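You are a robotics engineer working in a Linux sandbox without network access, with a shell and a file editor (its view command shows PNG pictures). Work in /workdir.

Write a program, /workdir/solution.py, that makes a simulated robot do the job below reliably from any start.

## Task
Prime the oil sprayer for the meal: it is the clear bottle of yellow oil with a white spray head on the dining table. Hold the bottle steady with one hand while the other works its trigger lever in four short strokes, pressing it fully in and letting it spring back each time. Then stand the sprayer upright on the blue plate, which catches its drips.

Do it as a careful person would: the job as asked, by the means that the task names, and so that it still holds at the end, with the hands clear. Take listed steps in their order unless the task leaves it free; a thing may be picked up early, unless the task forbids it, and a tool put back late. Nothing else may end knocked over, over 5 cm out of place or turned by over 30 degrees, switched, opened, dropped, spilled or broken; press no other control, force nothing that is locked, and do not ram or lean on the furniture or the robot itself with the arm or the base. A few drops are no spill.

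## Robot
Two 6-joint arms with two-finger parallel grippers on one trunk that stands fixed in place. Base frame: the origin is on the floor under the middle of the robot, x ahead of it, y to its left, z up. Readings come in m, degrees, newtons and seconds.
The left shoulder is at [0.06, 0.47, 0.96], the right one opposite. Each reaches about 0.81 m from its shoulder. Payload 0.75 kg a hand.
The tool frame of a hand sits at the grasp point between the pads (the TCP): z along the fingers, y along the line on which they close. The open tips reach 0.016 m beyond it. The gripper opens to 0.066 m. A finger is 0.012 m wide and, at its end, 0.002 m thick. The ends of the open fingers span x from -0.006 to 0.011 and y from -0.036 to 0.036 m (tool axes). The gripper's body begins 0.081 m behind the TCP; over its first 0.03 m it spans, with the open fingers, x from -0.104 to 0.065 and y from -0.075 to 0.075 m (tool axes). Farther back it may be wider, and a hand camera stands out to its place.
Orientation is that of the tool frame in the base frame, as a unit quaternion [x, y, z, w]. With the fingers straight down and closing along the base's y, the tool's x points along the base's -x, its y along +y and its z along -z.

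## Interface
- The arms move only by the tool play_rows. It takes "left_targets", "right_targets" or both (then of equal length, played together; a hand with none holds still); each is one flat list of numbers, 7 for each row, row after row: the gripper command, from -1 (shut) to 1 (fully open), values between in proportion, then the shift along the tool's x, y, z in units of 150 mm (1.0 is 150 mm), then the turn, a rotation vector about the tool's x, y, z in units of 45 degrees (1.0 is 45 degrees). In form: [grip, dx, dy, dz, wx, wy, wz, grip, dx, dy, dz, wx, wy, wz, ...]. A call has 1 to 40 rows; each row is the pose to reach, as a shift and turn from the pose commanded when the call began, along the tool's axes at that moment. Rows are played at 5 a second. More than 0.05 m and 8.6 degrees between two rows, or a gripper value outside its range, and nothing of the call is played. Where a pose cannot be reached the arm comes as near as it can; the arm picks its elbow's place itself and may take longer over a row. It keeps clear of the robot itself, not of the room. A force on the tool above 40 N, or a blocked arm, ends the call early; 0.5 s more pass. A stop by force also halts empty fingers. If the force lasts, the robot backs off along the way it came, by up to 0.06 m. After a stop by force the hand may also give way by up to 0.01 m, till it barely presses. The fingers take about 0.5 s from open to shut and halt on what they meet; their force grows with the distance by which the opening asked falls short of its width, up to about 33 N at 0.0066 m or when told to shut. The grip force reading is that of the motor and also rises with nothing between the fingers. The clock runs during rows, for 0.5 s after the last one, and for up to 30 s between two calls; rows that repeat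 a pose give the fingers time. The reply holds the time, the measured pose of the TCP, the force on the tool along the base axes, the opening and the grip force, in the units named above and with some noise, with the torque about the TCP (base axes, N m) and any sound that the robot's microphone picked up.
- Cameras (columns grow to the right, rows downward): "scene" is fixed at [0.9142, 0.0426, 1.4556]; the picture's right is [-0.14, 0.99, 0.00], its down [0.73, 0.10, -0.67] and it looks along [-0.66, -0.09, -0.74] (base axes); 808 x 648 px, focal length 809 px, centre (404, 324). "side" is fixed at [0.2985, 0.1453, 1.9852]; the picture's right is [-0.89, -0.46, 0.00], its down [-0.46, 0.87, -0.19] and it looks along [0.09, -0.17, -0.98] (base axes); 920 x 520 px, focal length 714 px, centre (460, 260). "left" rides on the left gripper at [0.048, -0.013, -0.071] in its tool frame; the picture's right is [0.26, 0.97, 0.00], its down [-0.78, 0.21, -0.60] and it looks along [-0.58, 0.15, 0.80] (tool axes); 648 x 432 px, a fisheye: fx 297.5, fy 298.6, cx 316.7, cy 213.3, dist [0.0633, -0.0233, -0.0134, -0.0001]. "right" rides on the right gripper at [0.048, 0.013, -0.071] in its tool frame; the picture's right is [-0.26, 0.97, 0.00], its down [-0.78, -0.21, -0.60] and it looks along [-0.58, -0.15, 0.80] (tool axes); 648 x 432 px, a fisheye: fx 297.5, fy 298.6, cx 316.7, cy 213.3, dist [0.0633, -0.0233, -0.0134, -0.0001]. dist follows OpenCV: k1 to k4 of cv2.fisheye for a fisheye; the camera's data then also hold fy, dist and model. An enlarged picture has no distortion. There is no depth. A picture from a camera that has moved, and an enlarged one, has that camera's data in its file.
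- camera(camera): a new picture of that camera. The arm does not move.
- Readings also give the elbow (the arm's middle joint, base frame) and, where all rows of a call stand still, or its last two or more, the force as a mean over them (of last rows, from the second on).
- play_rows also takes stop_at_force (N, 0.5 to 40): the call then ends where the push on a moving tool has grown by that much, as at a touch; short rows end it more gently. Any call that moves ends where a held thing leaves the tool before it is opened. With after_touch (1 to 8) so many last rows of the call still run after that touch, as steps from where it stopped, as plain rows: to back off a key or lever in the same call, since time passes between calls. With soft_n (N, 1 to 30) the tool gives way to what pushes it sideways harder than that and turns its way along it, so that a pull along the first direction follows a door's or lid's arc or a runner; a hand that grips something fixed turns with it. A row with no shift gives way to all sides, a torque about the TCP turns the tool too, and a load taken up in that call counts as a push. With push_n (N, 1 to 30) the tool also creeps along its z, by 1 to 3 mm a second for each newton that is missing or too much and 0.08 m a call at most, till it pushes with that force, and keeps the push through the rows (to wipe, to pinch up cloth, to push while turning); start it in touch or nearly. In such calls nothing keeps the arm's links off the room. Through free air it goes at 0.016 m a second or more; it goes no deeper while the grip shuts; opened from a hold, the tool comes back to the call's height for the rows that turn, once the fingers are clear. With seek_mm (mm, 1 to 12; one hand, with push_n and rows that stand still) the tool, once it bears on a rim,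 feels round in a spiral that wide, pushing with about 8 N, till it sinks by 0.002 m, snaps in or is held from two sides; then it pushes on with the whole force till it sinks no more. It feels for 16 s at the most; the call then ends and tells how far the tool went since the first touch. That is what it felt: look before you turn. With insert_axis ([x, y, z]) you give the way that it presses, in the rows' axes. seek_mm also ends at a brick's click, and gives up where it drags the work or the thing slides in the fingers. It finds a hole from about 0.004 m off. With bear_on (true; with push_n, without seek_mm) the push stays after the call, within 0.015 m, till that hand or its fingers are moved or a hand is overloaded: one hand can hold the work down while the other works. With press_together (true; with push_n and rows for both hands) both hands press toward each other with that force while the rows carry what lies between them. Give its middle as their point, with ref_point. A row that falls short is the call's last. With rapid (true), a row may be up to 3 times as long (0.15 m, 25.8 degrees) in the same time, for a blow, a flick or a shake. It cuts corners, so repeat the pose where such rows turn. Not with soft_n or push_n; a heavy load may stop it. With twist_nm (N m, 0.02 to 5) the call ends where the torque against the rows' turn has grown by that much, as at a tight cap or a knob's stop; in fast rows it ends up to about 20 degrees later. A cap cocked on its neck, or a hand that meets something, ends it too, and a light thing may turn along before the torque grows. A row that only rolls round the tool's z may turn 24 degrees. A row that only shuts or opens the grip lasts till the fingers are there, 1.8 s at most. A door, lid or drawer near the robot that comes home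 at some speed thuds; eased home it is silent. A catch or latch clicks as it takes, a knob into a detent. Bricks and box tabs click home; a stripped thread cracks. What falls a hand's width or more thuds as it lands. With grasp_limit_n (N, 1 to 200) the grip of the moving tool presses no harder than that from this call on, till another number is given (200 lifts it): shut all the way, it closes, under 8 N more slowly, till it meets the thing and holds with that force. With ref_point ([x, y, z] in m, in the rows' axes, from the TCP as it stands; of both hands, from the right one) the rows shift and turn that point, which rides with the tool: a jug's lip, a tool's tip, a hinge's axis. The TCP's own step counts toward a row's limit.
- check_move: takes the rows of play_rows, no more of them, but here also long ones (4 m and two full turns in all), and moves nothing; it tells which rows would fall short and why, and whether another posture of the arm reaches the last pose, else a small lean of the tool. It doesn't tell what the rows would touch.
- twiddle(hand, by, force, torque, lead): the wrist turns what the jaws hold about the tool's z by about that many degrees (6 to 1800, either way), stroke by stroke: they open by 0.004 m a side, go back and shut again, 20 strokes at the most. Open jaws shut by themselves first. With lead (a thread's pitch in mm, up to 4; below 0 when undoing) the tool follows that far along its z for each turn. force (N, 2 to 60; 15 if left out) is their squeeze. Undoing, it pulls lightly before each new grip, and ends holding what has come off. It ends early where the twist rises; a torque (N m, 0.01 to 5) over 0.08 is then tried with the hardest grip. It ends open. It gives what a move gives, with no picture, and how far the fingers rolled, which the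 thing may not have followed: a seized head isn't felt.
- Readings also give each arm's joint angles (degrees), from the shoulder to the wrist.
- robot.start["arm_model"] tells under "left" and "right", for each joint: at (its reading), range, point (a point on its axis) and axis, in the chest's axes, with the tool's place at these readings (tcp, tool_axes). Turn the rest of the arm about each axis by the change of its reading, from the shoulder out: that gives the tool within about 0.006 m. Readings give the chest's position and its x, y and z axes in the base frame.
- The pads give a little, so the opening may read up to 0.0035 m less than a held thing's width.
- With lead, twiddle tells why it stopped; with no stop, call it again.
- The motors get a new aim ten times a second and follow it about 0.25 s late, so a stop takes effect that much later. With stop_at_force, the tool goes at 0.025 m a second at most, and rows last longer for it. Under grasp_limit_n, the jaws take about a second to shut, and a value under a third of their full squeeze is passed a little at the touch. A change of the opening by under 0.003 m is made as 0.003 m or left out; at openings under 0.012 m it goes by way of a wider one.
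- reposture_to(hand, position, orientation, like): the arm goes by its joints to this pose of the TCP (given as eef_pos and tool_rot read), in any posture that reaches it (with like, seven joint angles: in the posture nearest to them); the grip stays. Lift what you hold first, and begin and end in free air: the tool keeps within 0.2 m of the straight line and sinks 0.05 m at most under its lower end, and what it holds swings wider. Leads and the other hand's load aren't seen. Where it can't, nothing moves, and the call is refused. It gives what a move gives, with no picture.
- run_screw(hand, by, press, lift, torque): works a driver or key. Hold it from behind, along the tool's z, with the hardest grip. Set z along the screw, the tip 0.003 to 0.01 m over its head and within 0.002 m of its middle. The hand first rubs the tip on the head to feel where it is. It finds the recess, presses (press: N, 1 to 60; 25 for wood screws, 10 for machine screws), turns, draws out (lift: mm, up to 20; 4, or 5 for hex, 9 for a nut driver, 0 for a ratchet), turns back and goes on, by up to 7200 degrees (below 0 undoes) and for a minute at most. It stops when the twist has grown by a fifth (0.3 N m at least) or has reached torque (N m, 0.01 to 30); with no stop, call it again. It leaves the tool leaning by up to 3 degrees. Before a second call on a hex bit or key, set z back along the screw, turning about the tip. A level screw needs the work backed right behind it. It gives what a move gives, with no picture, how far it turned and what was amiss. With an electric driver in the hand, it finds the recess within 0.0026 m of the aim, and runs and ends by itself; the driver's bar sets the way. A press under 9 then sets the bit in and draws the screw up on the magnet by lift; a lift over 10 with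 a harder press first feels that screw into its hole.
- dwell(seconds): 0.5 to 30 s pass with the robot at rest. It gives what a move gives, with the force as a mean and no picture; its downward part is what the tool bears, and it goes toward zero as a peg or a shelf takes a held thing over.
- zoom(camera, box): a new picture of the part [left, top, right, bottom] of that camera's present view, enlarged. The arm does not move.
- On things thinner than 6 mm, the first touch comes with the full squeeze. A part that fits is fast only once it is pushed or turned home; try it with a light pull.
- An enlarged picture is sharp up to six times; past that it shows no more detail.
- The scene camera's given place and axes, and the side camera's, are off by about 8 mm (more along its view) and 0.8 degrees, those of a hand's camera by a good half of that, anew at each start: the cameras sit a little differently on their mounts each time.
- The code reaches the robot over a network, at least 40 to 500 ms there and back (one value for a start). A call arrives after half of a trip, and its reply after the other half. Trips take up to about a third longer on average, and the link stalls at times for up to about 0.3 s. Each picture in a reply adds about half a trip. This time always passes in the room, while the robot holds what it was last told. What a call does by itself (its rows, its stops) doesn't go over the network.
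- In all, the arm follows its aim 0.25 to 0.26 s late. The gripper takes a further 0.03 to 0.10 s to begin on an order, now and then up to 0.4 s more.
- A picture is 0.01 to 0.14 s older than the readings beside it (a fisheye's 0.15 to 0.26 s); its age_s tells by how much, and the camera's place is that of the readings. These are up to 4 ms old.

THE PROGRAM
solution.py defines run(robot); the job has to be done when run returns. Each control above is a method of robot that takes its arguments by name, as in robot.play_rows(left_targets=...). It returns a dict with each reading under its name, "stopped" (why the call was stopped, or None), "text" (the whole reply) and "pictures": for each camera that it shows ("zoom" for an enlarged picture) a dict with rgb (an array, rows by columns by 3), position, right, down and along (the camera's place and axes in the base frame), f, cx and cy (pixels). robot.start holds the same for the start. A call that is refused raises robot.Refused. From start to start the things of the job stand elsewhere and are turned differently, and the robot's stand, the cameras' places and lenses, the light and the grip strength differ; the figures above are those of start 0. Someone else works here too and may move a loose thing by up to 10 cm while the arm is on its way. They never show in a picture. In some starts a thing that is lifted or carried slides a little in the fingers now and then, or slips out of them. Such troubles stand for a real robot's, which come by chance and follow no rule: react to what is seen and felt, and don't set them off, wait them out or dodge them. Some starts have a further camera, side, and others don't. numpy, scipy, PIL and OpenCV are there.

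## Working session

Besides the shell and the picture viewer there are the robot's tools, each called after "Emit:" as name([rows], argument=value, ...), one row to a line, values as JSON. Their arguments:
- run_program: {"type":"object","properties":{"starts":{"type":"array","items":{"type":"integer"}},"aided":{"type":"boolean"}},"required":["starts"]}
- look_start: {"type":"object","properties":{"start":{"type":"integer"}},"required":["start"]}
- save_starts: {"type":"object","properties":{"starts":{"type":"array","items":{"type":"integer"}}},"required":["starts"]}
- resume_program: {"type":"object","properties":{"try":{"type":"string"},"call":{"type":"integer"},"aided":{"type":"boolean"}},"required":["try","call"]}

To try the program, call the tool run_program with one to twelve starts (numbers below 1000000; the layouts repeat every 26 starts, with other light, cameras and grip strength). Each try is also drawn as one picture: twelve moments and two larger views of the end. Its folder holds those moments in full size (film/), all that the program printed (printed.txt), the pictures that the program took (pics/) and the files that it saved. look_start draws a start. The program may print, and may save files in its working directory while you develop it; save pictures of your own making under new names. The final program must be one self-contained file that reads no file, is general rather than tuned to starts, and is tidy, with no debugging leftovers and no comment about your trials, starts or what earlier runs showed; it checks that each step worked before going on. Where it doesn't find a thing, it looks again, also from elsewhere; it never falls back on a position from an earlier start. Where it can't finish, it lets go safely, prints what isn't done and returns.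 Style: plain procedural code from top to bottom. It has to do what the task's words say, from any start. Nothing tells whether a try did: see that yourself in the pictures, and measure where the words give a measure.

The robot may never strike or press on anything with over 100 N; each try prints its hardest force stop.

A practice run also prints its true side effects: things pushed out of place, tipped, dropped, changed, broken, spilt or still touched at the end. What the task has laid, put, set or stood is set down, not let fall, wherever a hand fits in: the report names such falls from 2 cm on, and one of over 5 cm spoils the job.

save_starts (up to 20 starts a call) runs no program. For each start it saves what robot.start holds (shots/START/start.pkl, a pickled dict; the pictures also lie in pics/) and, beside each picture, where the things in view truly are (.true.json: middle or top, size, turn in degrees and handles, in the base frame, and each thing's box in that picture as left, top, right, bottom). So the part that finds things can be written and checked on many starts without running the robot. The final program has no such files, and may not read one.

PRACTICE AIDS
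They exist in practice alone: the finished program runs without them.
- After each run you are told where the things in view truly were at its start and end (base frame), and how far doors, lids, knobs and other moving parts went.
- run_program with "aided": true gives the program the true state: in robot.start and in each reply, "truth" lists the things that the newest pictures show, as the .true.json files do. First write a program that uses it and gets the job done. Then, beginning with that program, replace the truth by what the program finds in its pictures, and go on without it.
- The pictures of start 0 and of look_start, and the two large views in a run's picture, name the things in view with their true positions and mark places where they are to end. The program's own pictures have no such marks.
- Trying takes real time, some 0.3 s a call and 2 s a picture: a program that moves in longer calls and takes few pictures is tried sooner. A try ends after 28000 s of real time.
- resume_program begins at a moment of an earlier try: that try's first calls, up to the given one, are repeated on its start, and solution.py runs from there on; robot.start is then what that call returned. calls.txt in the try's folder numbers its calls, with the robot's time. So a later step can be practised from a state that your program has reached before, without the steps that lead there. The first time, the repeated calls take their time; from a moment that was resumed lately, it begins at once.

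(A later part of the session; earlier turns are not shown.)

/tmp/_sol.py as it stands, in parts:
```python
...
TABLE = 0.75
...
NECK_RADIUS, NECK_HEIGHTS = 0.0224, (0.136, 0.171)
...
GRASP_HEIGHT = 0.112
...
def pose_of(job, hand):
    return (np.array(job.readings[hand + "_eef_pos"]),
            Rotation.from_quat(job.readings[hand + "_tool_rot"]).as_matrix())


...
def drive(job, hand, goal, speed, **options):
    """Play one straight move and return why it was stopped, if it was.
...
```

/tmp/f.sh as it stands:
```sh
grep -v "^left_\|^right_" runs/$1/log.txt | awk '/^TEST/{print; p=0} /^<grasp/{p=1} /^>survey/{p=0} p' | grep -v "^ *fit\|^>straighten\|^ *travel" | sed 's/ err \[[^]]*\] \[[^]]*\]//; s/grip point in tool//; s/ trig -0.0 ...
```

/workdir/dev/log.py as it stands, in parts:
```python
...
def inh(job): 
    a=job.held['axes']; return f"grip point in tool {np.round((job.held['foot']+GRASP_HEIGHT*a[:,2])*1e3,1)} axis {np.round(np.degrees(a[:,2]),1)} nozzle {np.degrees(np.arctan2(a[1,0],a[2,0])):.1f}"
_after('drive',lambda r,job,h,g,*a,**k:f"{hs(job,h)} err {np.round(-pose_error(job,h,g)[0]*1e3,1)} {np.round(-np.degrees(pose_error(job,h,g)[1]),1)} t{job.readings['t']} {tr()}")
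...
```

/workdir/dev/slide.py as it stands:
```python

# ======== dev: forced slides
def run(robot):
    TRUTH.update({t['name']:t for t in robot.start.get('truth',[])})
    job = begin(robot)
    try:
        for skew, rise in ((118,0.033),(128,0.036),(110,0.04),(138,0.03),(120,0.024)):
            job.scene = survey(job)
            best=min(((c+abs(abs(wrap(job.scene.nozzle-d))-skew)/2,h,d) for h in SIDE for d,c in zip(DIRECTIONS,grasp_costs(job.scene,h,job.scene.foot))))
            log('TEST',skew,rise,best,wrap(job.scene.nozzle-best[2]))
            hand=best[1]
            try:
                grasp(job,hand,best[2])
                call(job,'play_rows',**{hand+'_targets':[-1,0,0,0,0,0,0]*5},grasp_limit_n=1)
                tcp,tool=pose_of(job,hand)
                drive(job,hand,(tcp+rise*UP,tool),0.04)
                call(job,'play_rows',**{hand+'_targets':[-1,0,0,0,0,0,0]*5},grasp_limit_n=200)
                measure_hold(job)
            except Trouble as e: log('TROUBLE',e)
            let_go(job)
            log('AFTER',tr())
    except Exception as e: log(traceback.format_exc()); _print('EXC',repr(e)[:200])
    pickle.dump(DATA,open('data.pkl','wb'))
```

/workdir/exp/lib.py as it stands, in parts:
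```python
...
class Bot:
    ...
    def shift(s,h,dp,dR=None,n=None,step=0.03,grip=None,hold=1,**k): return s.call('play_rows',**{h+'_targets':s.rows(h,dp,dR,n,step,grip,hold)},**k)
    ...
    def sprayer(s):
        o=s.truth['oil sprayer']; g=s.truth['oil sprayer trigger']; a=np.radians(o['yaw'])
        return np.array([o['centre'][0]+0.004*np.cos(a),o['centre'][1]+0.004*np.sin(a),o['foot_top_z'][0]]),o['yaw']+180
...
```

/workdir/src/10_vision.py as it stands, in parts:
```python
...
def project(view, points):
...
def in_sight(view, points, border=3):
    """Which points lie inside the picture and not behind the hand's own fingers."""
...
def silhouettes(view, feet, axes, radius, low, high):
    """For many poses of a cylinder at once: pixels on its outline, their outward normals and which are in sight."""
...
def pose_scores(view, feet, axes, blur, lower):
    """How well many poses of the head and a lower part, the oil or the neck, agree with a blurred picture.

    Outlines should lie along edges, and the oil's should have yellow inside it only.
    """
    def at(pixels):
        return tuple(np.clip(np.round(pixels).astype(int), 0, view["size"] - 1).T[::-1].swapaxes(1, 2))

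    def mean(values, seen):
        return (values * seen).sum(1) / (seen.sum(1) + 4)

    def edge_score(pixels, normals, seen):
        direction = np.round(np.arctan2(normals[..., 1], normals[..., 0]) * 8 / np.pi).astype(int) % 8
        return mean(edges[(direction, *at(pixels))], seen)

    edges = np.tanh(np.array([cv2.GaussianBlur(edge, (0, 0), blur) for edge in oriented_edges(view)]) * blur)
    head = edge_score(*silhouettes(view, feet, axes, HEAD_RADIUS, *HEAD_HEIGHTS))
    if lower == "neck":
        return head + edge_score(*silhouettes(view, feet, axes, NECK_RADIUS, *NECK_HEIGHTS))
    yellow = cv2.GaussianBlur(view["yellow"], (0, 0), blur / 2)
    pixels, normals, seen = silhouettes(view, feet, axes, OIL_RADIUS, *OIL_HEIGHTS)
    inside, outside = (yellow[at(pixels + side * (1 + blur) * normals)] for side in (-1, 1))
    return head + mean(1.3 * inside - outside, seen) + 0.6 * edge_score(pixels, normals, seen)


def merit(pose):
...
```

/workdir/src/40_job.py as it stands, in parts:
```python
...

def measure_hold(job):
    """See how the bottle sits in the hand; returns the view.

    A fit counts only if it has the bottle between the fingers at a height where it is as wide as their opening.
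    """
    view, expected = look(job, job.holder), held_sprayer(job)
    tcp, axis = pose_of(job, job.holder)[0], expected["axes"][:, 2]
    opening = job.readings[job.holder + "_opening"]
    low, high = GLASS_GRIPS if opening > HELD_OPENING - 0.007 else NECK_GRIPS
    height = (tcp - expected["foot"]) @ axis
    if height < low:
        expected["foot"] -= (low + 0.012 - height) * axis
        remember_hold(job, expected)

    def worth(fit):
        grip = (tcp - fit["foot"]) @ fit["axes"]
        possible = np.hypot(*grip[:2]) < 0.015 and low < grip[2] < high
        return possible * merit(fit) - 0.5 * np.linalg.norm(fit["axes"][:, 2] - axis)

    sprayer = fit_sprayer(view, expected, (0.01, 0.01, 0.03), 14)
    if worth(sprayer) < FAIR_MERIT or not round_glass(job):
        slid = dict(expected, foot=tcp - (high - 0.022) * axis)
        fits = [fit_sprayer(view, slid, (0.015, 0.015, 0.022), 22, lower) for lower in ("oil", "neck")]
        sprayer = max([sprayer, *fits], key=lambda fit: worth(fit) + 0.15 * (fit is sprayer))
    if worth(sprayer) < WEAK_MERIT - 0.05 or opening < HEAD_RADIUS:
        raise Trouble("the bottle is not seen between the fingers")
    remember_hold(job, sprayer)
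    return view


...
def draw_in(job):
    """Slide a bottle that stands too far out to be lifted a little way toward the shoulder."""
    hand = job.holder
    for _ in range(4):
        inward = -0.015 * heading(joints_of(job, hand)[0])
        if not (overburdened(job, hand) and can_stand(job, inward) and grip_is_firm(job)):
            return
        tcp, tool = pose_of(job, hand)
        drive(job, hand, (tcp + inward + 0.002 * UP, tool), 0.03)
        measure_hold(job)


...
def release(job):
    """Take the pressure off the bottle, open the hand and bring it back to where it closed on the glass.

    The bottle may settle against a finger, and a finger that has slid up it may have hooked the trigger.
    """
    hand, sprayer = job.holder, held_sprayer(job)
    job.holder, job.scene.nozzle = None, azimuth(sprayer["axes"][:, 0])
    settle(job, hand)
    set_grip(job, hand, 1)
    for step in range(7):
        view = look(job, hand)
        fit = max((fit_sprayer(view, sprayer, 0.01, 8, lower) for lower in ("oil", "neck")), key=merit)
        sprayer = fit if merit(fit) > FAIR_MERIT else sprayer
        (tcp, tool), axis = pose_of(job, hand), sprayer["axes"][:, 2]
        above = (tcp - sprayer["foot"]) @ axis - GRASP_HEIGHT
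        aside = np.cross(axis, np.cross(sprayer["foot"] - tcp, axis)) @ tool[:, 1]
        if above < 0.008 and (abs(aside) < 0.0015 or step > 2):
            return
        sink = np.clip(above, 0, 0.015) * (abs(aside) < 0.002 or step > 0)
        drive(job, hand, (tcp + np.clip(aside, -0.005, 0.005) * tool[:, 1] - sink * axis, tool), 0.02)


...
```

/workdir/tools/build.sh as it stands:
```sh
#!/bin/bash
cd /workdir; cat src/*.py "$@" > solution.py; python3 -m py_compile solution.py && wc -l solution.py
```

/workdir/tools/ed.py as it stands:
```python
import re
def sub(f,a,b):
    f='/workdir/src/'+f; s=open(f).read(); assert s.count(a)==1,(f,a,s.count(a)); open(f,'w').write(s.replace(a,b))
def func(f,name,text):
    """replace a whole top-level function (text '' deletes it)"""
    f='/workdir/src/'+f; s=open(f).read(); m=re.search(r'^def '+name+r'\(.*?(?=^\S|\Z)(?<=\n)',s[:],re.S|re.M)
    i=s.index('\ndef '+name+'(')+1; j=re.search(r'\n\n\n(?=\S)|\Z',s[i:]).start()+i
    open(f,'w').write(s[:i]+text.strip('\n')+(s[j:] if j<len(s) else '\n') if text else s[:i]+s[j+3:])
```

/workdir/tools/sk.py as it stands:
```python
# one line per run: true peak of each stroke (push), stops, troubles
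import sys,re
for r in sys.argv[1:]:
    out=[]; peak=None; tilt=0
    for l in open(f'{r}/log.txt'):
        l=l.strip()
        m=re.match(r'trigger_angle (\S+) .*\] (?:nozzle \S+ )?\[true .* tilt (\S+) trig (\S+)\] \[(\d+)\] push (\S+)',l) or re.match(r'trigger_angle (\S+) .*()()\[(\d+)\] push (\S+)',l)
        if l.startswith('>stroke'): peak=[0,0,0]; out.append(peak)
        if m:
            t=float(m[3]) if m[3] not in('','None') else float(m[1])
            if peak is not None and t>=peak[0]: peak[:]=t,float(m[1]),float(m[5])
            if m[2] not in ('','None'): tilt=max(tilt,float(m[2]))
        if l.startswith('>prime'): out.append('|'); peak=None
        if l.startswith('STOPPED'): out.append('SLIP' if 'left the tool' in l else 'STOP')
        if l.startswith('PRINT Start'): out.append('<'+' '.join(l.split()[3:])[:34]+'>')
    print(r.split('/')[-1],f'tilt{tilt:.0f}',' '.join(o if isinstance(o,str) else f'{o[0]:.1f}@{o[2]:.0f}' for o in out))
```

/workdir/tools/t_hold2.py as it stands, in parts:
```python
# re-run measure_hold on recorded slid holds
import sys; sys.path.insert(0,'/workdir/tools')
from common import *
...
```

View /tmp/a.png

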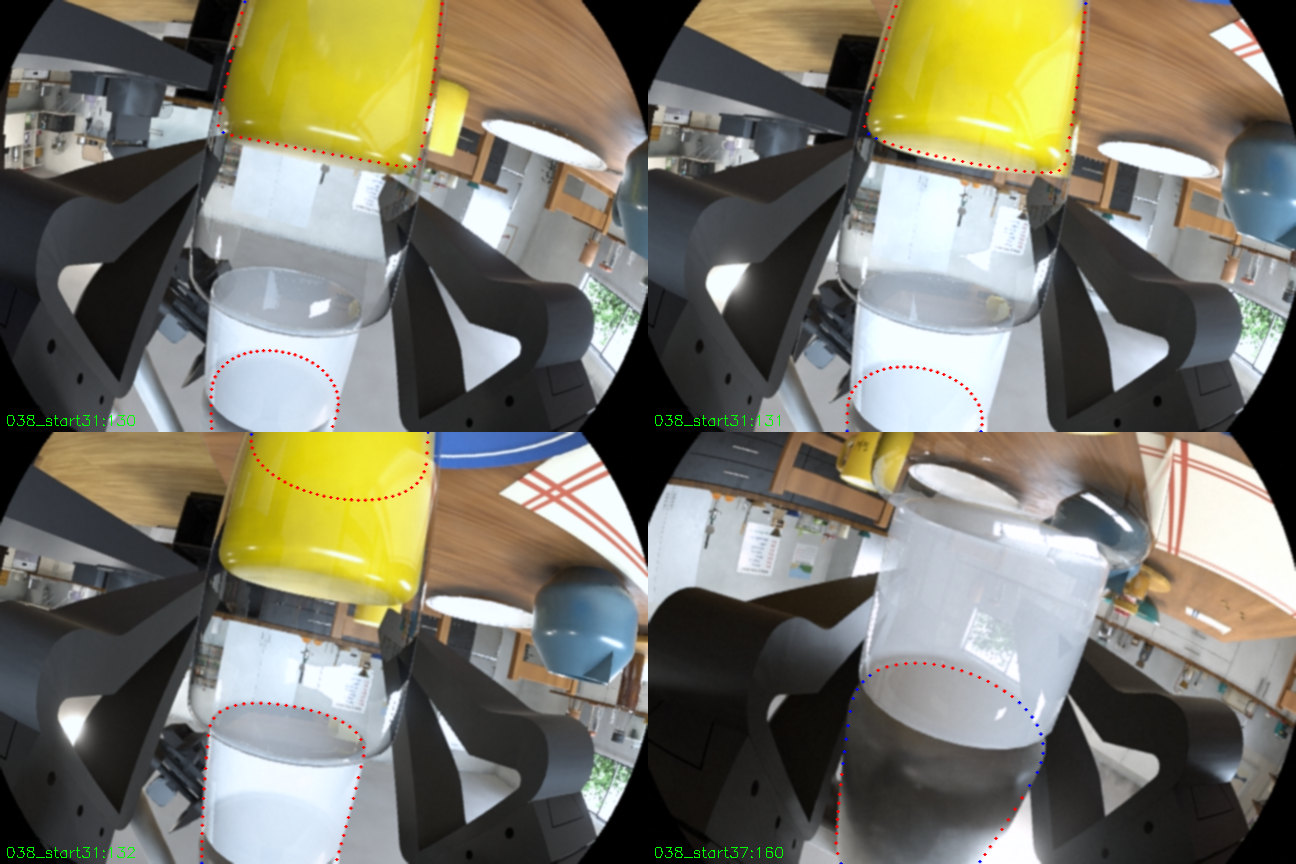

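```bash
cd /workdir && cat > /tmp/e.py <<'EOF'
import sys; sys.path.insert(0,'/workdir/tools')
from ed import *
sub('10_vision.py','''    if lower == "neck":
        return head + edge_score(*silhouettes(view, feet, axes, NECK_RADIUS, *NECK_HEIGHTS))
    yellow = cv2.GaussianBlur(view["yellow"], (0, 0), blur / 2)
''','''    yellow = cv2.GaussianBlur(view["yellow"], (0, 0), blur / 2)
    if lower == "neck":
        clear = feet[:, None] + np.array([[0.12], [0.128]]) * axes[:, None]
        stain = (yellow[at(project(view, clear))] * in_sight(view, clear)).mean(1)
        return head + edge_score(*silhouettes(view, feet, axes, NECK_RADIUS, *NECK_HEIGHTS)) - 0.6 * stain
''')
sub('10_vision.py',"Outlines should lie along edges, and the oil's should have yellow inside it only.","Outlines should lie along edges. The oil's has yellow inside it only, and the glass below the neck has none.")
sub('40_job.py','possible = np.hypot(*grip[:2]) < 0.015 and low < grip[2] < high','possible = np.hypot(*grip[:2]) < 0.025 and abs((tcp - fit["foot"] - grip[2] * fit["axes"][:, 2]) @ tool[:, 1]) < 0.006 and low < grip[2] < high')
sub('40_job.py','''    tcp, axis = pose_of(job, job.holder)[0], expected["axes"][:, 2]
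    opening''','''    (tcp, tool), axis = pose_of(job, job.holder), expected["axes"][:, 2]
    opening''')
sub('40_job.py','''        grip = (tcp - fit["foot"]) @ fit["axes"]
        possible = np.hypot(*grip[:2]) < 0.025 and abs((tcp - fit["foot"] - grip[2] * fit["axes"][:, 2]) @ tool[:, 1]) < 0.006 and low < grip[2] < high
''','''        height, offset = seat(fit, tcp)
        possible = low < height < high and np.linalg.norm(offset) < 0.025 and abs(offset @ tool[:, 1]) < 0.006
''')
sub('40_job.py','''    height = (tcp - expected["foot"]) @ axis
    if height < low:
        expected["foot"] -= (low + 0.012 - height) * axis
''','''    if seat(expected, tcp)[0] < low:
        expected["foot"] = tcp - (low + 0.012) * axis
''')
sub('40_job.py','''def measure_hold(job):''','''def seat(sprayer, tcp):
    """How high a hand is on the bottle, and the way from the hand to the bottle's axis."""
    height = (tcp - sprayer["foot"]) @ sprayer["axes"][:, 2]
    return height, sprayer["foot"] + height * sprayer["axes"][:, 2] - tcp


def measure_hold(job):''')
sub('40_job.py','''        (tcp, tool), axis = pose_of(job, hand), sprayer["axes"][:, 2]
        above = (tcp - sprayer["foot"]) @ axis - GRASP_HEIGHT
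        aside = np.cross(axis, np.cross(sprayer["foot"] - tcp, axis)) @ tool[:, 1]
''','''        tcp, tool = pose_of(job, hand)
        height, offset = seat(sprayer, tcp)
        above, aside = min(height, tcp[2] - TABLE - job.shift[2]) - GRASP_HEIGHT, offset @ tool[:, 1]
''')
sub('40_job.py','''        sink = np.clip(above, 0, 0.015) * (abs(aside) < 0.002 or step > 0)
        drive(job, hand, (tcp + np.clip(aside, -0.005, 0.005) * tool[:, 1] - sink * axis, tool), 0.02)
''','''        sink = np.clip(above, 0, 0.015) * (abs(aside) < 0.002 or step > 0) * sprayer["axes"][:, 2]
        drive(job, hand, (tcp + np.clip(aside, -0.005, 0.005) * tool[:, 1] - sink, tool), 0.02)
''')
EOF
python /tmp/e.py; export OMP_NUM_THREADS=1 OPENBLAS_NUM_THREADS=1; time python tools/t_hold2.py; bash /tmp/f.sh 044_start9 | grep -A12 "^>release" | grep -v "^TEST\|grasp\|hold\|^drive\|--" | head -50
```

```text
157
034_start7 10 0.0425 tilt 3 old [166.   2.   4.   4.] 0.81 new [177.   0.   2.   6.] 
035_start10 61 0.0432 tilt 0 old [131.   1.  -6.  10.] 1.27 new [152.   1.   2.   2.] 
035_start10 72 0.0415 tilt 0 old [131.   1.  -5.   8.] 1.23 new [149.   2.   4.   1.] 
035_start9 12 0.0418 tilt 1 old [136.   1.  -5.   3.] 1.05 new [152.   1.  -2.   2.] 
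035_start9 42 0.0428 tilt 0 old [133.   1.  -6.   7.] 1.30 new [161.  -1.  -3.   4.] 
035_start9 53 0.0561 tilt 1 old [124.  -1. -13.  16.] 1.12 new [146.  -0.  -1.   3.] 
035_start9 64 0.0447 tilt 0 old [131.   2.  -5.   7.] 1.27 new [154.   0.  -2.   3.] 
035_start9 76 0.0479 tilt 16 old [149.   7. -18.  21.] 1.42 new [158.  12.  -8.  15.] 
035_start9 77 0.0479 tilt 16 old [150.   8. -17.  20.] 1.36 new [158.  13.  -8.  15.] 
036_start1 35 0.0422 tilt 1 old [164.   1.   7.  13.] 2.51 new [164.   1.   7.  13.] 
036_start16 51 0.0544 tilt 2 old [144.   2.   3.   9.] 1.71 new [137.  -0.   7.   5.] 
036_start16 52 0.0544 tilt 5 old [145.   2.   3.   4.] 1.26 new [137.   0.   2.   3.] 
038_start31 132 0.0569 tilt 3 old [151.   2.  19.   2.] 1.88 new [110.   2.  20.   3.] 
038_start37 160 0.0393 tilt 5 old [130.  -0.  -2.   5.] 0.94 new [153.  -2.   7.   5.] TROUBLE
040_start59 10 0.0429 tilt 1 old [159.  -1.  -3.   4.] 2.01 new [160.   1.   1.   0.] 
040_start63 11 0.0413 tilt 0 old [151.  -2.  -1.   8.] 1.97 new [149.  -1.  -1.   7.] 
044_start18 37 0.0563 tilt 1 old [165.  16.  44.  41.] 1.91 new [133.  -0.   6.   2.] 
044_start18 38 0.0563 tilt 36 old [181.  19.  53.  15.] 1.86 new [146.  17.  49.  11.] 
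044_start4 44 0.04 tilt 23 old [151.   1.  20.  19.] 2.13 new [156.   2.  27.  26.] 
>release #32
  set_grip r [ 0.479 -0.085  0.9  ] F[-1  0 -1] o0.066 [true (0.463,-0.080,0.750) nz -60 tilt 1]
  drive r [ 0.481 -0.085  0.887] F[-2 -2 -2] o0.066 t72.0 [true (0.464,-0.082,0.750) nz -59 tilt 0]
  drive r [ 0.488 -0.085  0.874] F[ 1  2 -2] o0.066 t75.8 [true (0.464,-0.082,0.750) nz -59 tilt 0]
  drive r [ 0.488 -0.082  0.872] F[ 0  0 -2] o0.066 t79.0 [true (0.464,-0.082,0.750) nz -59 tilt 0]
>withdraw #41 right
  drive r [ 0.433 -0.153  0.872] F[ 0  1 -2] o0.066 t83.6 [true (0.464,-0.082,0.750) nz -59 tilt 0]
AFTER [true (0.464,-0.082,0.750) nz -59 tilt 0]
>release #73
  set_grip r [ 0.503 -0.091  0.885] F[-4 -3 -2] o0.0659 [true (0.486,-0.099,0.750) nz -53 tilt 0]
  drive r [ 0.503 -0.09   0.873] F[ 0 -1  0] o0.0659 t155.9 [true (0.486,-0.100,0.750) nz -53 tilt 0]
  drive r [ 0.508 -0.091  0.871] F[1 0 0] o0.0659 t159.2 [true (0.486,-0.100,0.750) nz -53 tilt 0]
>withdraw #80 right
  drive r [ 0.467 -0.17   0.871] F[ 1  0 -4] o0.0659 t163.8 [true (0.486,-0.100,0.750) nz -53 tilt 0]
AFTER [true (0.486,-0.100,0.750) nz -53 tilt 0]
  drive r [ 0.518 -0.103  0.907] F[ 2  2 -9] o0.0552 t218.5 [true (0.505,-0.098,0.766) nz -52 tilt 2]
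>release #113
  set_grip r [ 0.523 -0.1    0.892] F[-1 -1 -2] o0.066 [true (0.506,-0.100,0.750) nz -42 tilt 0]
  drive r [ 0.526 -0.1    0.894] F[ 1  2 -1] o0.066 t237.7 [true (0.507,-0.100,0.750) nz -40 tilt 0]
  drive r [ 0.528 -0.098  0.88 ] F[1 2 0] o0.066 t241.4 [true (0.508,-0.100,0.750) nz -39 tilt 0]
  drive r [ 0.532 -0.098  0.868] F[ 2  0 -2] o0.066 t245.1 [true (0.508,-0.100,0.750) nz -39 tilt 0]
>withdraw #122 right
  drive r [ 0.472 -0.164  0.869] F[ 0  0 -4] o0.066 t250.0 [true (0.508,-0.100,0.750) nz -39 tilt 0]
AFTER [true (0.508,-0.100,0.750) nz -39 tilt 0]
>release #152
  set_grip r [ 0.522 -0.102  0.893] F[-4 -3  0] o0.066 [true (0.513,-0.097,0.750) nz -35 tilt 0]
  drive r [ 0.523 -0.102  0.878] F[ 0  1 -1] o0.066 t316.3 [true (0.513,-0.097,0.750) nz -35 tilt 0]
>withdraw #157 right
  drive r [ 0.502 -0.189  0.876] F[ 5  1 -5] o0.066 t321.0 [true (0.513,-0.097,0.750) nz -35 tilt 0]
AFTER [true (0.513,-0.097,0.750) nz -35 tilt 0]
  drive r [ 0.53 -0.09  0.9 ] F[ 9  3 -8] o0.056 t368.9 [true (0.522,-0.089,0.764) nz -37 tilt 1]
  drive r [ 0.529 -0.091  0.904] F[-6 -3 -6] o0.056 t371.0 [true (0.522,-0.089,0.768) nz -38 tilt 1]
>release #187
  set_grip r [ 0.534 -0.09   0.887] F[-2 -1 -1] o0.066 [true (0.526,-0.089,0.750) nz -38 tilt 0]
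  drive r [ 0.536 -0.09   0.872] F[ 5  3 -2] o0.066 t390.5 [true (0.526,-0.089,0.750) nz -38 tilt 0]
>withdraw #192 right
  drive r [ 0.506 -0.174  0.869] F[ 3  2 -7] o0.066 t395.2 [true (0.526,-0.089,0.750) nz -38 tilt 0]
AFTER [true (0.526,-0.089,0.750) nz -38 tilt 0]
real	1m7.585s
user	2m7.922s
sys	0m5.176s
```

```bash
cd /workdir && python tools/sk.py runs/043_* | cut -c1-260; python tools/t_wd.py runs/043_*; grep -n "trigger_angle\|PRINT\|>stroke" runs/043_start118/log.txt | sed 's/grip point in tool//' | cut -c1-220 | head -16
```

```text
043_start105 tilt2 | 20.0@10 20.0@10 20.0@10 20.0@10
043_start106 tilt2 <the bottle has slid in the fingers> | 19.5@12 20.0@12 20.0@12 20.0@12
043_start109 tilt7 SLIP <a move of the right hand was stopp> | 20.0@16 20.0@16 <the bottle has slid in the fingers> SLIP <a move of the right hand was stopp> SLIP <a move of the right hand was stopp> | 20.0@16 20.0@16
043_start111 tilt7 | 19.6@23 20.0@23 20.0@23 20.0@23
043_start112 tilt0 <the bottle has slid in the fingers> <the bottle has slid in the fingers>
043_start113 tilt5 SLIP <a move of the left hand was stoppe> SLIP <a move of the left hand was stoppe> <the bottle has slid in the fingers> | 20.0@10 20.0@10 20.0@10 20.0@10
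043_start114 tilt6 | 20.0@14 20.0@14 20.0@14 20.0@14
043_start117 tilt4 | 20.0@18 20.0@16 20.0@16 20.0@16
043_start118 tilt16 | 20.0@22 20.0@20 20.0@20 <the holding hand does not see the > <the trigger does not point to the > | 18.4@14
043_start119 tilt3 | 20.0@8 19.9@10 19.7@10 20.0@8
043_start120 tilt8 <the bottle has slid in the fingers> | 20.0@8 20.0@8 20.0@8 20.0@8
043_start123 tilt7 <the bottle has slid in the fingers> SLIP <a move of the left hand was stoppe> <the bottle has slid in the fingers> | 20.0@14 20.0@12 20.0@12 20.0@12
043_start112 42 open 2 centrings 0 withdraw 11 mm turn 17 tilt 3>2>0 err [-0.3 -1.4 -3.5]
043_start112 90 open 6 centrings 1 withdraw 84 mm turn 1 tilt 3>1>1 err [0.7 0.4 0.9]
043_start113 234 open 7 centrings 3 withdraw 1 mm turn 0 tilt 1>0>0 err [-0.4 -1.5 -2.4]
043_start118 126 open 2 centrings 0 withdraw 4 mm turn -4 tilt 1>0>0 err [-0.3  0.5  2. ]
043_start120 45 open 2 centrings 0 withdraw 11 mm turn 27 tilt 1>0>0 err [ 2.   1.1 -0.2]
043_start123 168 open 9 centrings 3 withdraw 4 mm turn 0 tilt 2>2>0 err [ 2.4  0.  -1.6]
043_start123 228 open 8 centrings 3 withdraw 0 mm turn 0 tilt 4>0>0 err [ 0.2 -2.  -0.7]
35 [[0.0, 1.0, 4.0, 11.0, 84.0], [2.0, 4.0, 8.0, 8.0, 9.0], [1.0, 2.0, 3.0, 3.0, 4.0], [0.0, 1.0, 1.0, 3.0, 3.0]]
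74:  trigger_angle -0.5465192908697684  [-3.2  0.5 -0.4] axis [-54.9   0.7 -16.4] nozzle -91.2 [true (0.478,0.021,0.788) nz 1 tilt 2 trig -0.0] [21] push 8.0 F [5.0, 5.0] o0.0578 
77:  >stroke #46 left -1.0
78:    trigger_angle 11.10638215147692  [-2.7  0.6 -1.4] axis [-54.    1.  -19.1] nozzle -90.8 [true (0.476,0.020,0.784) nz 2 tilt 5 trig 11.1] [22] push 8.0 F [6.0, 11.0] o0.0578 
79:    trigger_angle 11.627562841751171  [-3.   0.7 -1.6] axis [-54.    1.6 -19.1] nozzle -90.8 [true (0.476,0.020,0.785) nz 2 tilt 5 trig 11.9] [23] push 10.1 F [7.0, 7.0] o0.0578 
80:    trigger_angle 12.222883925136301  [-3.2  0.8 -1.7] axis [-54.    2.1 -19.1] nozzle -92.1 [true (0.476,0.020,0.784) nz 1 tilt 5 trig 13.4] [24] push 12.7 F [10.0, 11.0] o0.0578 
81:    trigger_angle 16.093101636870554  [-3.3  0.9 -1.9] axis [-54.    2.5 -18.9] nozzle -92.5 [true (0.477,0.019,0.785) nz 1 tilt 5 trig 16.7] [25] push 15.6 F [22.0, 17.0] o0.0578 
82:    trigger_angle 18.70283406971444  [-3.5  1.  -2. ] axis [-54.    2.9 -18.9] nozzle -93.0 [true (0.477,0.018,0.785) nz 1 tilt 6 trig 19.4] [26] push 17.6 F [16.0, 27.0] o0.0578 
83:    trigger_angle 19.432354156753558  [-3.9  1.2 -2.1] axis [-54.    3.8 -18.8] nozzle -93.4 [true (0.477,0.018,0.785) nz 1 tilt 6 trig 20.0] [27] push 19.6 F [17.0, 24.0] o0.0581 
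84:    trigger_angle 19.531422329890788  [-4.3  1.3 -2.3] axis [-54.    4.6 -18.6] nozzle -94.0 [true (0.477,0.017,0.784) nz 1 tilt 7 trig 20.0] [28] push 21.6 F [24.0, 19.0] o0.0581 
85:  trigger_angle 0.44172145179480415  [-4.1  1.3 -2.5] axis [-53.5   4.4 -20.1] nozzle -94.0 [true (0.478,0.018,0.786) nz -1 tilt 7 trig -0.0] [29] push 19.6 F [6.0, 10.0] o0.0581 
88:  >stroke #64 left -1.0
90:    trigger_angle 19.319561144971058  [-5.2  2.  -3.5] axis [-52.9   7.  -20.8] nozzle -96.5 [true (0.477,0.015,0.785) nz -2 tilt 11 trig 20.0] [30] push 19.6 F [14.0, 17.0] o0.0597 
91:  trigger_angle -1.6199142767157018  [-5.9  2.1 -2.5] axis [-52.    7.3 -23. ] nozzle -98.3 [true (0.477,0.016,0.785) nz -3 tilt 12 trig -0.0] [31] push 19.6 F [1.0, 8.0] o0.0597 
94:  >stroke #70 left -1.0
95:    trigger_angle 20.890228457596717  [-3.9  2.4 -3.6] axis [-48.5   8.3 -29.4] nozzle -100.0 [true (0.476,0.013,0.783) nz -6 tilt 16 trig 20.0] [32] push 19.6 F [18.0, 14.0] o0.0604 
97:PRINT Starting again: the holding hand does not see the trigger
```

```bash
cd /workdir; sed -i 's/grasp_limit_n=1)/grasp_limit_n=1+rise*0)/' dev/slide.py; tools/build.sh dev/log.py dev/slide.py
```

```text
1583 solution.py
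```

Emit:
run_program(starts=[18,112,20,13], aided=true)

```text
start 18: the program ran to its end; ended at 316 s after 188 calls; force stops 1, the hardest at 40 N; side effects: none; picture: runs/045_start18/film.png
truly, at the start (base frame, m): oil sprayer middle [0.468, -0.111, 0.87], turned -94.0 degrees; oil sprayer trigger middle [0.471, -0.073, 0.943], turned to -0.0 degrees (shut 0.0, open 20.0); side plate middle [0.48, 0.164, 0.761], turned -179.0 degrees
truly, at the end (base frame, m): oil sprayer middle [0.502, -0.123, 0.87], turned -112.0 degrees; oil sprayer trigger middle [0.516, -0.088, 0.943], turned to -0.0 degrees (shut 0.0, open 20.0); side plate middle [0.48, 0.164, 0.761], turned -179.0 degrees; mug middle [0.624, -0.317, 0.798], turned -110.0 degrees; tea jug middle [0.829, -0.055, 0.807], turned -70.0 degrees
truly, parts that move: oil sprayer trigger turns from 0 (shut) to 20 (open) degrees: -0 at the start, -0 to 0.3 on the way, -0 at the end

start 112: the program ran to its end; ended at 319 s after 181 calls; force stops 0; side effects: none; picture: runs/045_start112/film.png
truly, at the start (base frame, m): oil sprayer middle [0.604, -0.129, 0.87], turned -47.0 degrees; oil sprayer trigger middle [0.579, -0.102, 0.943], turned to -0.0 degrees (shut 0.0, open 20.0); side plate middle [0.51, 0.12, 0.761], turned 90.0 degrees
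truly, at the end (base frame, m): oil sprayer middle [0.612, -0.103, 0.87], turned -66.0 degrees; oil sprayer trigger middle [0.596, -0.068, 0.943], turned to -0.0 degrees (shut 0.0, open 20.0); side plate middle [0.51, 0.12, 0.761], turned 90.0 degrees; mug middle [0.624, -0.317, 0.798], turned -110.0 degrees; tea jug middle [0.829, -0.055, 0.807], turned -70.0 degrees
truly, parts that move: oil sprayer trigger turns from 0 (shut) to 20 (open) degrees: -0 at the start, -0 to -0 on the way, -0 at the end

start 20: the program ran to its end; ended at 381 s after 197 calls; force stops 1, the hardest at 40 N; side effects: none; picture: runs/045_start20/film.png
truly, at the start (base frame, m): oil sprayer middle [0.366, -0.145, 0.87], turned 93.0 degrees; oil sprayer trigger middle [0.367, -0.182, 0.943], turned to -0.0 degrees (shut 0.0, open 20.0); side plate middle [0.552, -0.028, 0.761], turned 45.0 degrees; mug middle [0.322, -0.418, 0.798], turned -155.0 degrees
truly, at the end (base frame, m): oil sprayer middle [0.35, -0.103, 0.87], turned 144.0 degrees; oil sprayer trigger middle [0.381, -0.125, 0.943], turned to -0.0 degrees (shut 0.0, open 20.0); side plate middle [0.552, -0.028, 0.761], turned 45.0 degrees; mug middle [0.322, -0.418, 0.798], turned -155.0 degrees; tea jug middle [0.653, -0.378, 0.807], turned -115.0 degrees
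truly, parts that move: oil sprayer trigger turns from 0 (shut) to 20 (open) degrees: -0 at the start, -0 to 1.3 on the way, -0 at the end

start 13: the program ran to its end; ended at 391 s after 192 calls; force stops 0; side effects: oil sprayer was dropped, not set down; oil sprayer was let fall 14 cm into its place; picture: runs/045_start13/film.png
truly, at the start (base frame, m): oil sprayer middle [0.514, -0.031, 0.87], turned 62.0 degrees; oil sprayer trigger middle [0.497, -0.064, 0.943], turned to -0.0 degrees (shut 0.0, open 20.0); side plate middle [0.49, 0.236, 0.761], turned -7.0 degrees; mug middle [0.624, -0.167, 0.798], turned -110.0 degrees
truly, at the end (base frame, m): oil sprayer middle [0.468, -0.084, 0.87], turned 174.0 degrees; oil sprayer trigger middle [0.505, -0.088, 0.943], turned to -0.0 degrees (shut 0.0, open 20.0); side plate middle [0.49, 0.236, 0.761], turned -7.0 degrees; mug middle [0.624, -0.167, 0.798], turned -110.0 degrees
truly, parts that move: oil sprayer trigger turns from 0 (shut) to 20 (open) degrees: -0 at the start, -0 to 1.1 on the way, -0 at the end
```

```bash
cd /workdir; ls /tmp/f.sh && bash /tmp/f.sh 045_start13 | head -120
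```

```text
/tmp/f.sh
TEST 118 0.033 (np.float64(2.4323606205490536), 'right', np.int64(5)) -121
<grasp  [ 0.8 -0.6 -1.4] axis [-55.1  -0.5 -15.9] nozzle -123.6 shift [-0.034 -0.001  0.008] [true (0.516,-0.031,0.750) nz -119 tilt 0]
drive r [ 0.506 -0.032  0.897] F[ 3  4 -8] o0.0566 t40.9 [true (0.513,-0.030,0.759) nz -117 tilt 2]
hold  [18.7 -0.7  2.2] axis [-55.4   0.5 -14.6] nozzle -123.9 z0.759 [true (0.514,-0.030,0.759) nz -117 tilt 2]
  hold  [18.  -1.   2.8] axis [-55.4   0.4 -14.5] nozzle -123.9 z0.760 [true (0.514,-0.030,0.760) nz -117 tilt 2]
>set_down #24
  drive r [ 0.507 -0.032  0.889] F[ 3  7 -4] o0.0563 t47.2 [true (0.514,-0.030,0.751) nz -117 tilt 2]
  drive r [ 0.508 -0.032  0.888] F[-1  3  1] o0.0563 t49.7 [true (0.515,-0.030,0.750) nz -118 tilt 1]
  drive r [ 0.509 -0.031  0.888] F[2 7 5] o0.0563 t52.9 [true (0.516,-0.029,0.750) nz -117 tilt 2]
>release #27
  set_grip r [ 0.509 -0.031  0.888] F[-5 -9  1] o0.066 [true (0.515,-0.031,0.750) nz -116 tilt 1]
  drive r [ 0.509 -0.029  0.872] F[-1  0 -1] o0.066 t59.7 [true (0.515,-0.032,0.750) nz -116 tilt 0]
  drive r [ 0.51  -0.033  0.869] F[3 3 0] o0.066 t63.4 [true (0.515,-0.032,0.750) nz -116 tilt 0]
>withdraw #34 right
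  drive r [ 0.42  -0.041  0.868] F[ 0  0 -1] o0.066 t68.3 [true (0.515,-0.032,0.750) nz -116 tilt 0]
AFTER [true (0.515,-0.032,0.750) nz -116 tilt 0]
TEST 128 0.036 (np.float64(1.1198046673968816), 'right', np.int64(10)) -126
<grasp  [ 0.2 -0.5  0.5] axis [-55.1  -0.1 -15.7] nozzle -136.8 shift [-0.034  0.001  0.008] [true (0.515,-0.033,0.750) nz -116 tilt 0]
drive r [ 0.505 -0.035  0.9  ] F[ 1  2 -7] o0.0571 t125.0 [true (0.512,-0.034,0.758) nz -116 tilt 4]
hold  [17.4 -2.7  5.1] axis [-55.    4.  -15.4] nozzle -137.4 z0.762 [true (0.512,-0.034,0.759) nz -116 tilt 4]
  hold  [17.3 -2.8  5.2] axis [-55.1   4.  -15.4] nozzle -137.4 z0.762 [true (0.512,-0.034,0.759) nz -116 tilt 4]
  drive r [ 0.506 -0.045  0.904] F[ 1  2 -7] o0.0568 t131.9 [true (0.513,-0.044,0.762) nz -116 tilt 3]
  hold  [17.4 -2.8  5. ] axis [-55.1   4.  -15.3] nozzle -137.4 z0.766 [true (0.513,-0.045,0.762) nz -116 tilt 3]
>set_down #69
  drive r [ 0.507 -0.044  0.899] F[ 3  6 -4] o0.0568 t135.4 [true (0.513,-0.044,0.757) nz -116 tilt 3]
  drive r [ 0.507 -0.044  0.892] F[ 3  4 -4] o0.0568 t138.2 [true (0.514,-0.044,0.750) nz -116 tilt 3]
  drive r [ 0.507 -0.042  0.892] F[0 1 3] o0.0568 t141.2 [true (0.515,-0.043,0.750) nz -116 tilt 3]
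>release #72
  set_grip r [ 0.507 -0.042  0.892] F[-4 -6  1] o0.066 [true (0.508,-0.040,0.750) nz -118 tilt 0]
  drive r [ 0.508 -0.04   0.876] F[-1 -1 -2] o0.066 t148.0 [true (0.509,-0.041,0.750) nz -118 tilt 1]
>withdraw #77 right
  drive r [ 0.419 -0.06   0.875] F[ 0 -4 -1] o0.066 t153.1 [true (0.509,-0.041,0.750) nz -118 tilt 1]
AFTER [true (0.509,-0.041,0.750) nz -118 tilt 1]
TEST 110 0.04 (np.float64(1.7376537098280458), 'right', np.int64(-10)) -110
<grasp  [ 3.1 -0.   0.4] axis [-55.4   0.5 -14.5] nozzle -109.7 shift [-0.037 -0.003  0.009] [true (0.510,-0.041,0.750) nz -118 tilt 0]
drive r [ 0.495 -0.045  0.908] F[ -6 -10  -5] o0.0559 t194.7 [true (0.502,-0.040,0.762) nz -108 tilt 11]
hold  [22.9 -3.8 -6.9] axis [-55.1   1.7 -15.5] nozzle -109.9 z0.767 [true (0.502,-0.040,0.763) nz -108 tilt 11]
  hold  [23.3 -3.9 -7. ] axis [-55.1   1.9 -15.4] nozzle -109.9 z0.767 [true (0.502,-0.040,0.764) nz -108 tilt 11]
>set_down #100
  drive r [ 0.496 -0.044  0.901] F[-1 -4 -4] o0.0554 t202.4 [true (0.502,-0.039,0.755) nz -108 tilt 11]
  drive r [ 0.495 -0.044  0.896] F[-2 -5 -2] o0.0554 t204.9 [true (0.502,-0.039,0.750) nz -108 tilt 11]
  drive r [ 0.498 -0.044  0.896] F[4 8 3] o0.0554 t207.8 [true (0.505,-0.039,0.750) nz -108 tilt 10]
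  drive r [ 0.502 -0.045  0.895] F[ 8 14  6] o0.0554 t211.4 [true (0.509,-0.040,0.750) nz -107 tilt 8]
>release #104
  set_grip r [ 0.502 -0.045  0.895] F[ -7 -13   2] o0.0655 [true (0.528,-0.044,0.750) nz -107 tilt 2]
  drive r [ 0.5   -0.048  0.89 ] F[-2 -7 -2] o0.0655 t217.8 [true (0.525,-0.044,0.750) nz -107 tilt 0]
  drive r [ 0.501 -0.046  0.873] F[-2 -3 -1] o0.0655 t221.7 [true (0.525,-0.044,0.750) nz -107 tilt 0]
  drive r [ 0.501 -0.047  0.872] F[ 3  9 -2] o0.0655 t225.3 [true (0.525,-0.044,0.750) nz -107 tilt 0]
>withdraw #113 right
  drive r [ 0.412 -0.033  0.866] F[ 2  8 -5] o0.0655 t230.1 [true (0.525,-0.044,0.750) nz -107 tilt 0]
AFTER [true (0.525,-0.044,0.750) nz -107 tilt 0]
TEST 138 0.03 (np.float64(0.9692385689986072), 'right', np.int64(25)) -137
<grasp  [ 2.7 -0.  -0.5] axis [-55.5  -0.3 -14.3] nozzle -132.2 shift [-0.033  0.008  0.011] [true (0.525,-0.044,0.750) nz -107 tilt 0]
STOPPED play_rows stopped in row 6 (right hand): the held thing left the tool; the commanded pose is now the measured one | t: 267.9
ri
drive r [ 0.515 -0.039  0.913] F[0 1 0] o0.0512 t267.9 [true (0.515,-0.050,0.749) nz -112 tilt 10]
hold  [39.1 -2.2  2.6] axis [-51.6   7.2 -23.8] nozzle -131.6 z0.755 [true (0.515,-0.050,0.749) nz -112 tilt 10 trig 0.0]
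  hold  [39.1 -2.2  2.7] axis [-51.6   7.1 -23.8] nozzle -131.6 z0.755 [true (0.516,-0.050,0.749) nz -113 tilt 10 trig 0.1]
  drive r [ 0.548 -0.045  0.913] F[ 7  7 -8] o0.0498 t277.9 [true (0.537,-0.051,0.758) nz -111 tilt 4 trig 0.2]
  drive r [ 0.548 -0.044  0.928] F[ 9  8 -6] o0.0498 t280.3 [true (0.538,-0.050,0.773) nz -112 tilt 4 trig 0.3]
  hold  [38.5 -1.2  0.4] axis [-52.2   5.6 -22.8] nozzle -131.4 z0.770 [true (0.538,-0.050,0.774) nz -112 tilt 4 trig 0.3]
>set_down #139
  drive r [ 0.548 -0.045  0.922] F[ 0  0 -4] o0.0496 t284.3 [true (0.538,-0.051,0.766) nz -112 tilt 4 trig 0.3]
  drive r [ 0.548 -0.043  0.913] F[ 1  1 -3] o0.0496 t286.9 [true (0.538,-0.050,0.758) nz -112 tilt 4 trig 0.3]
  drive r [ 0.548 -0.044  0.906] F[-4 -5 -2] o0.0496 t289.5 [true (0.538,-0.051,0.750) nz -112 tilt 4 trig 0.4]
  drive r [ 0.55  -0.041  0.907] F[-4 -2  2] o0.0488 t292.4 [true (0.540,-0.049,0.750) nz -112 tilt 4 trig 1.1]
>release #143
  set_grip r [ 0.55  -0.041  0.907] F[-5 -4 -1] o0.066 [true (0.535,-0.045,0.750) nz -114 tilt 1]
  drive r [ 0.549 -0.036  0.909] F[-3 -1  0] o0.0658 t298.7 [true (0.535,-0.043,0.750) nz -114 tilt 1]
  drive r [ 0.547 -0.031  0.893] F[ 0  2 -3] o0.0658 t302.5 [true (0.537,-0.043,0.750) nz -111 tilt 2]
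  drive r [ 0.549 -0.031  0.884] F[ 5  3 -1] o0.0658 t306.5 [true (0.535,-0.046,0.750) nz -108 tilt 0]
  drive r [ 0.553 -0.031  0.884] F[-4 -5  5] o0.0658 t310.2 [true (0.536,-0.047,0.750) nz -107 tilt 1]
  drive r [ 0.555 -0.029  0.886] F[4 3 2] o0.0658 t313.9 [true (0.537,-0.047,0.750) nz -107 tilt 1]
  drive r [ 0.557 -0.029  0.875] F[ 1  0 -1] o0.0658 t317.7 [true (0.543,-0.044,0.749) nz -107 tilt 4]
>withdraw #158 right
  drive r [ 0.477 -0.069  0.874] F[-1  1 -1] o0.066 t322.5 [true (0.517,-0.051,0.750) nz -66 tilt 0]
AFTER [true (0.539,-0.102,0.873) nz -54 tilt 27]
TEST 120 0.024 (np.float64(29.140693948285616), 'right', np.int64(55)) -67
<grasp  [ 0.4 -0.2  3.1] axis [-55.4  -0.  -14.5] nozzle -67.9 shift [-0.044  0.024  0.01 ] [true (0.460,-0.089,0.750) nz -6 tilt 0]
drive r [ 0.439 -0.077  0.897] F[ 4  2 -4] o0.0588 t363.4 [true (0.461,-0.088,0.774) nz -6 tilt 1]
hold  [ 0.2 -0.1  3.3] axis [-55.4   0.1 -14.5] nozzle -68.0 z0.774 [true (0.461,-0.088,0.774) nz -6 tilt 0]
  hold  [ 0.2 -0.2  3.2] axis [-55.4  -0.  -14.6] nozzle -68.0 z0.774 [true (0.461,-0.088,0.774) nz -6 tilt 0]
>set_down #182
  drive r [ 0.439 -0.075  0.885] F[ 0 -1 -3] o0.0585 t369.9 [true (0.461,-0.087,0.763) nz -6 tilt 0]
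  drive r [ 0.438 -0.076  0.874] F[-4 -4 -4] o0.0585 t372.2 [true (0.460,-0.088,0.752) nz -6 tilt 0]
  drive r [ 0.439 -0.074  0.872] F[-1  1  1] o0.0585 t374.5 [true (0.461,-0.085,0.750) nz -6 tilt 0]
  drive r [ 0.441 -0.073  0.872] F[-1 -2  2] o0.0585 t377.5 [true (0.464,-0.084,0.750) nz -6 tilt 0]
  drive r [ 0.444 -0.07   0.873] F[-3 -2  9] o0.0585 t381.2 [true (0.467,-0.081,0.749) nz -6 tilt 2]
>release #187
  set_grip r [ 0.444 -0.07   0.873] F[-4 -2 -1] o0.066 [true (0.463,-0.083,0.750) nz -6 tilt 1]
>withdraw #190 right
  drive r [ 0.394 -0.142  0.875] F[-3 -2 -2] o0.066 t389.5 [true (0.464,-0.084,0.750) nz -6 tilt 0]
AFTER [true (0.464,-0.084,0.750) nz -6 tilt 0]
```

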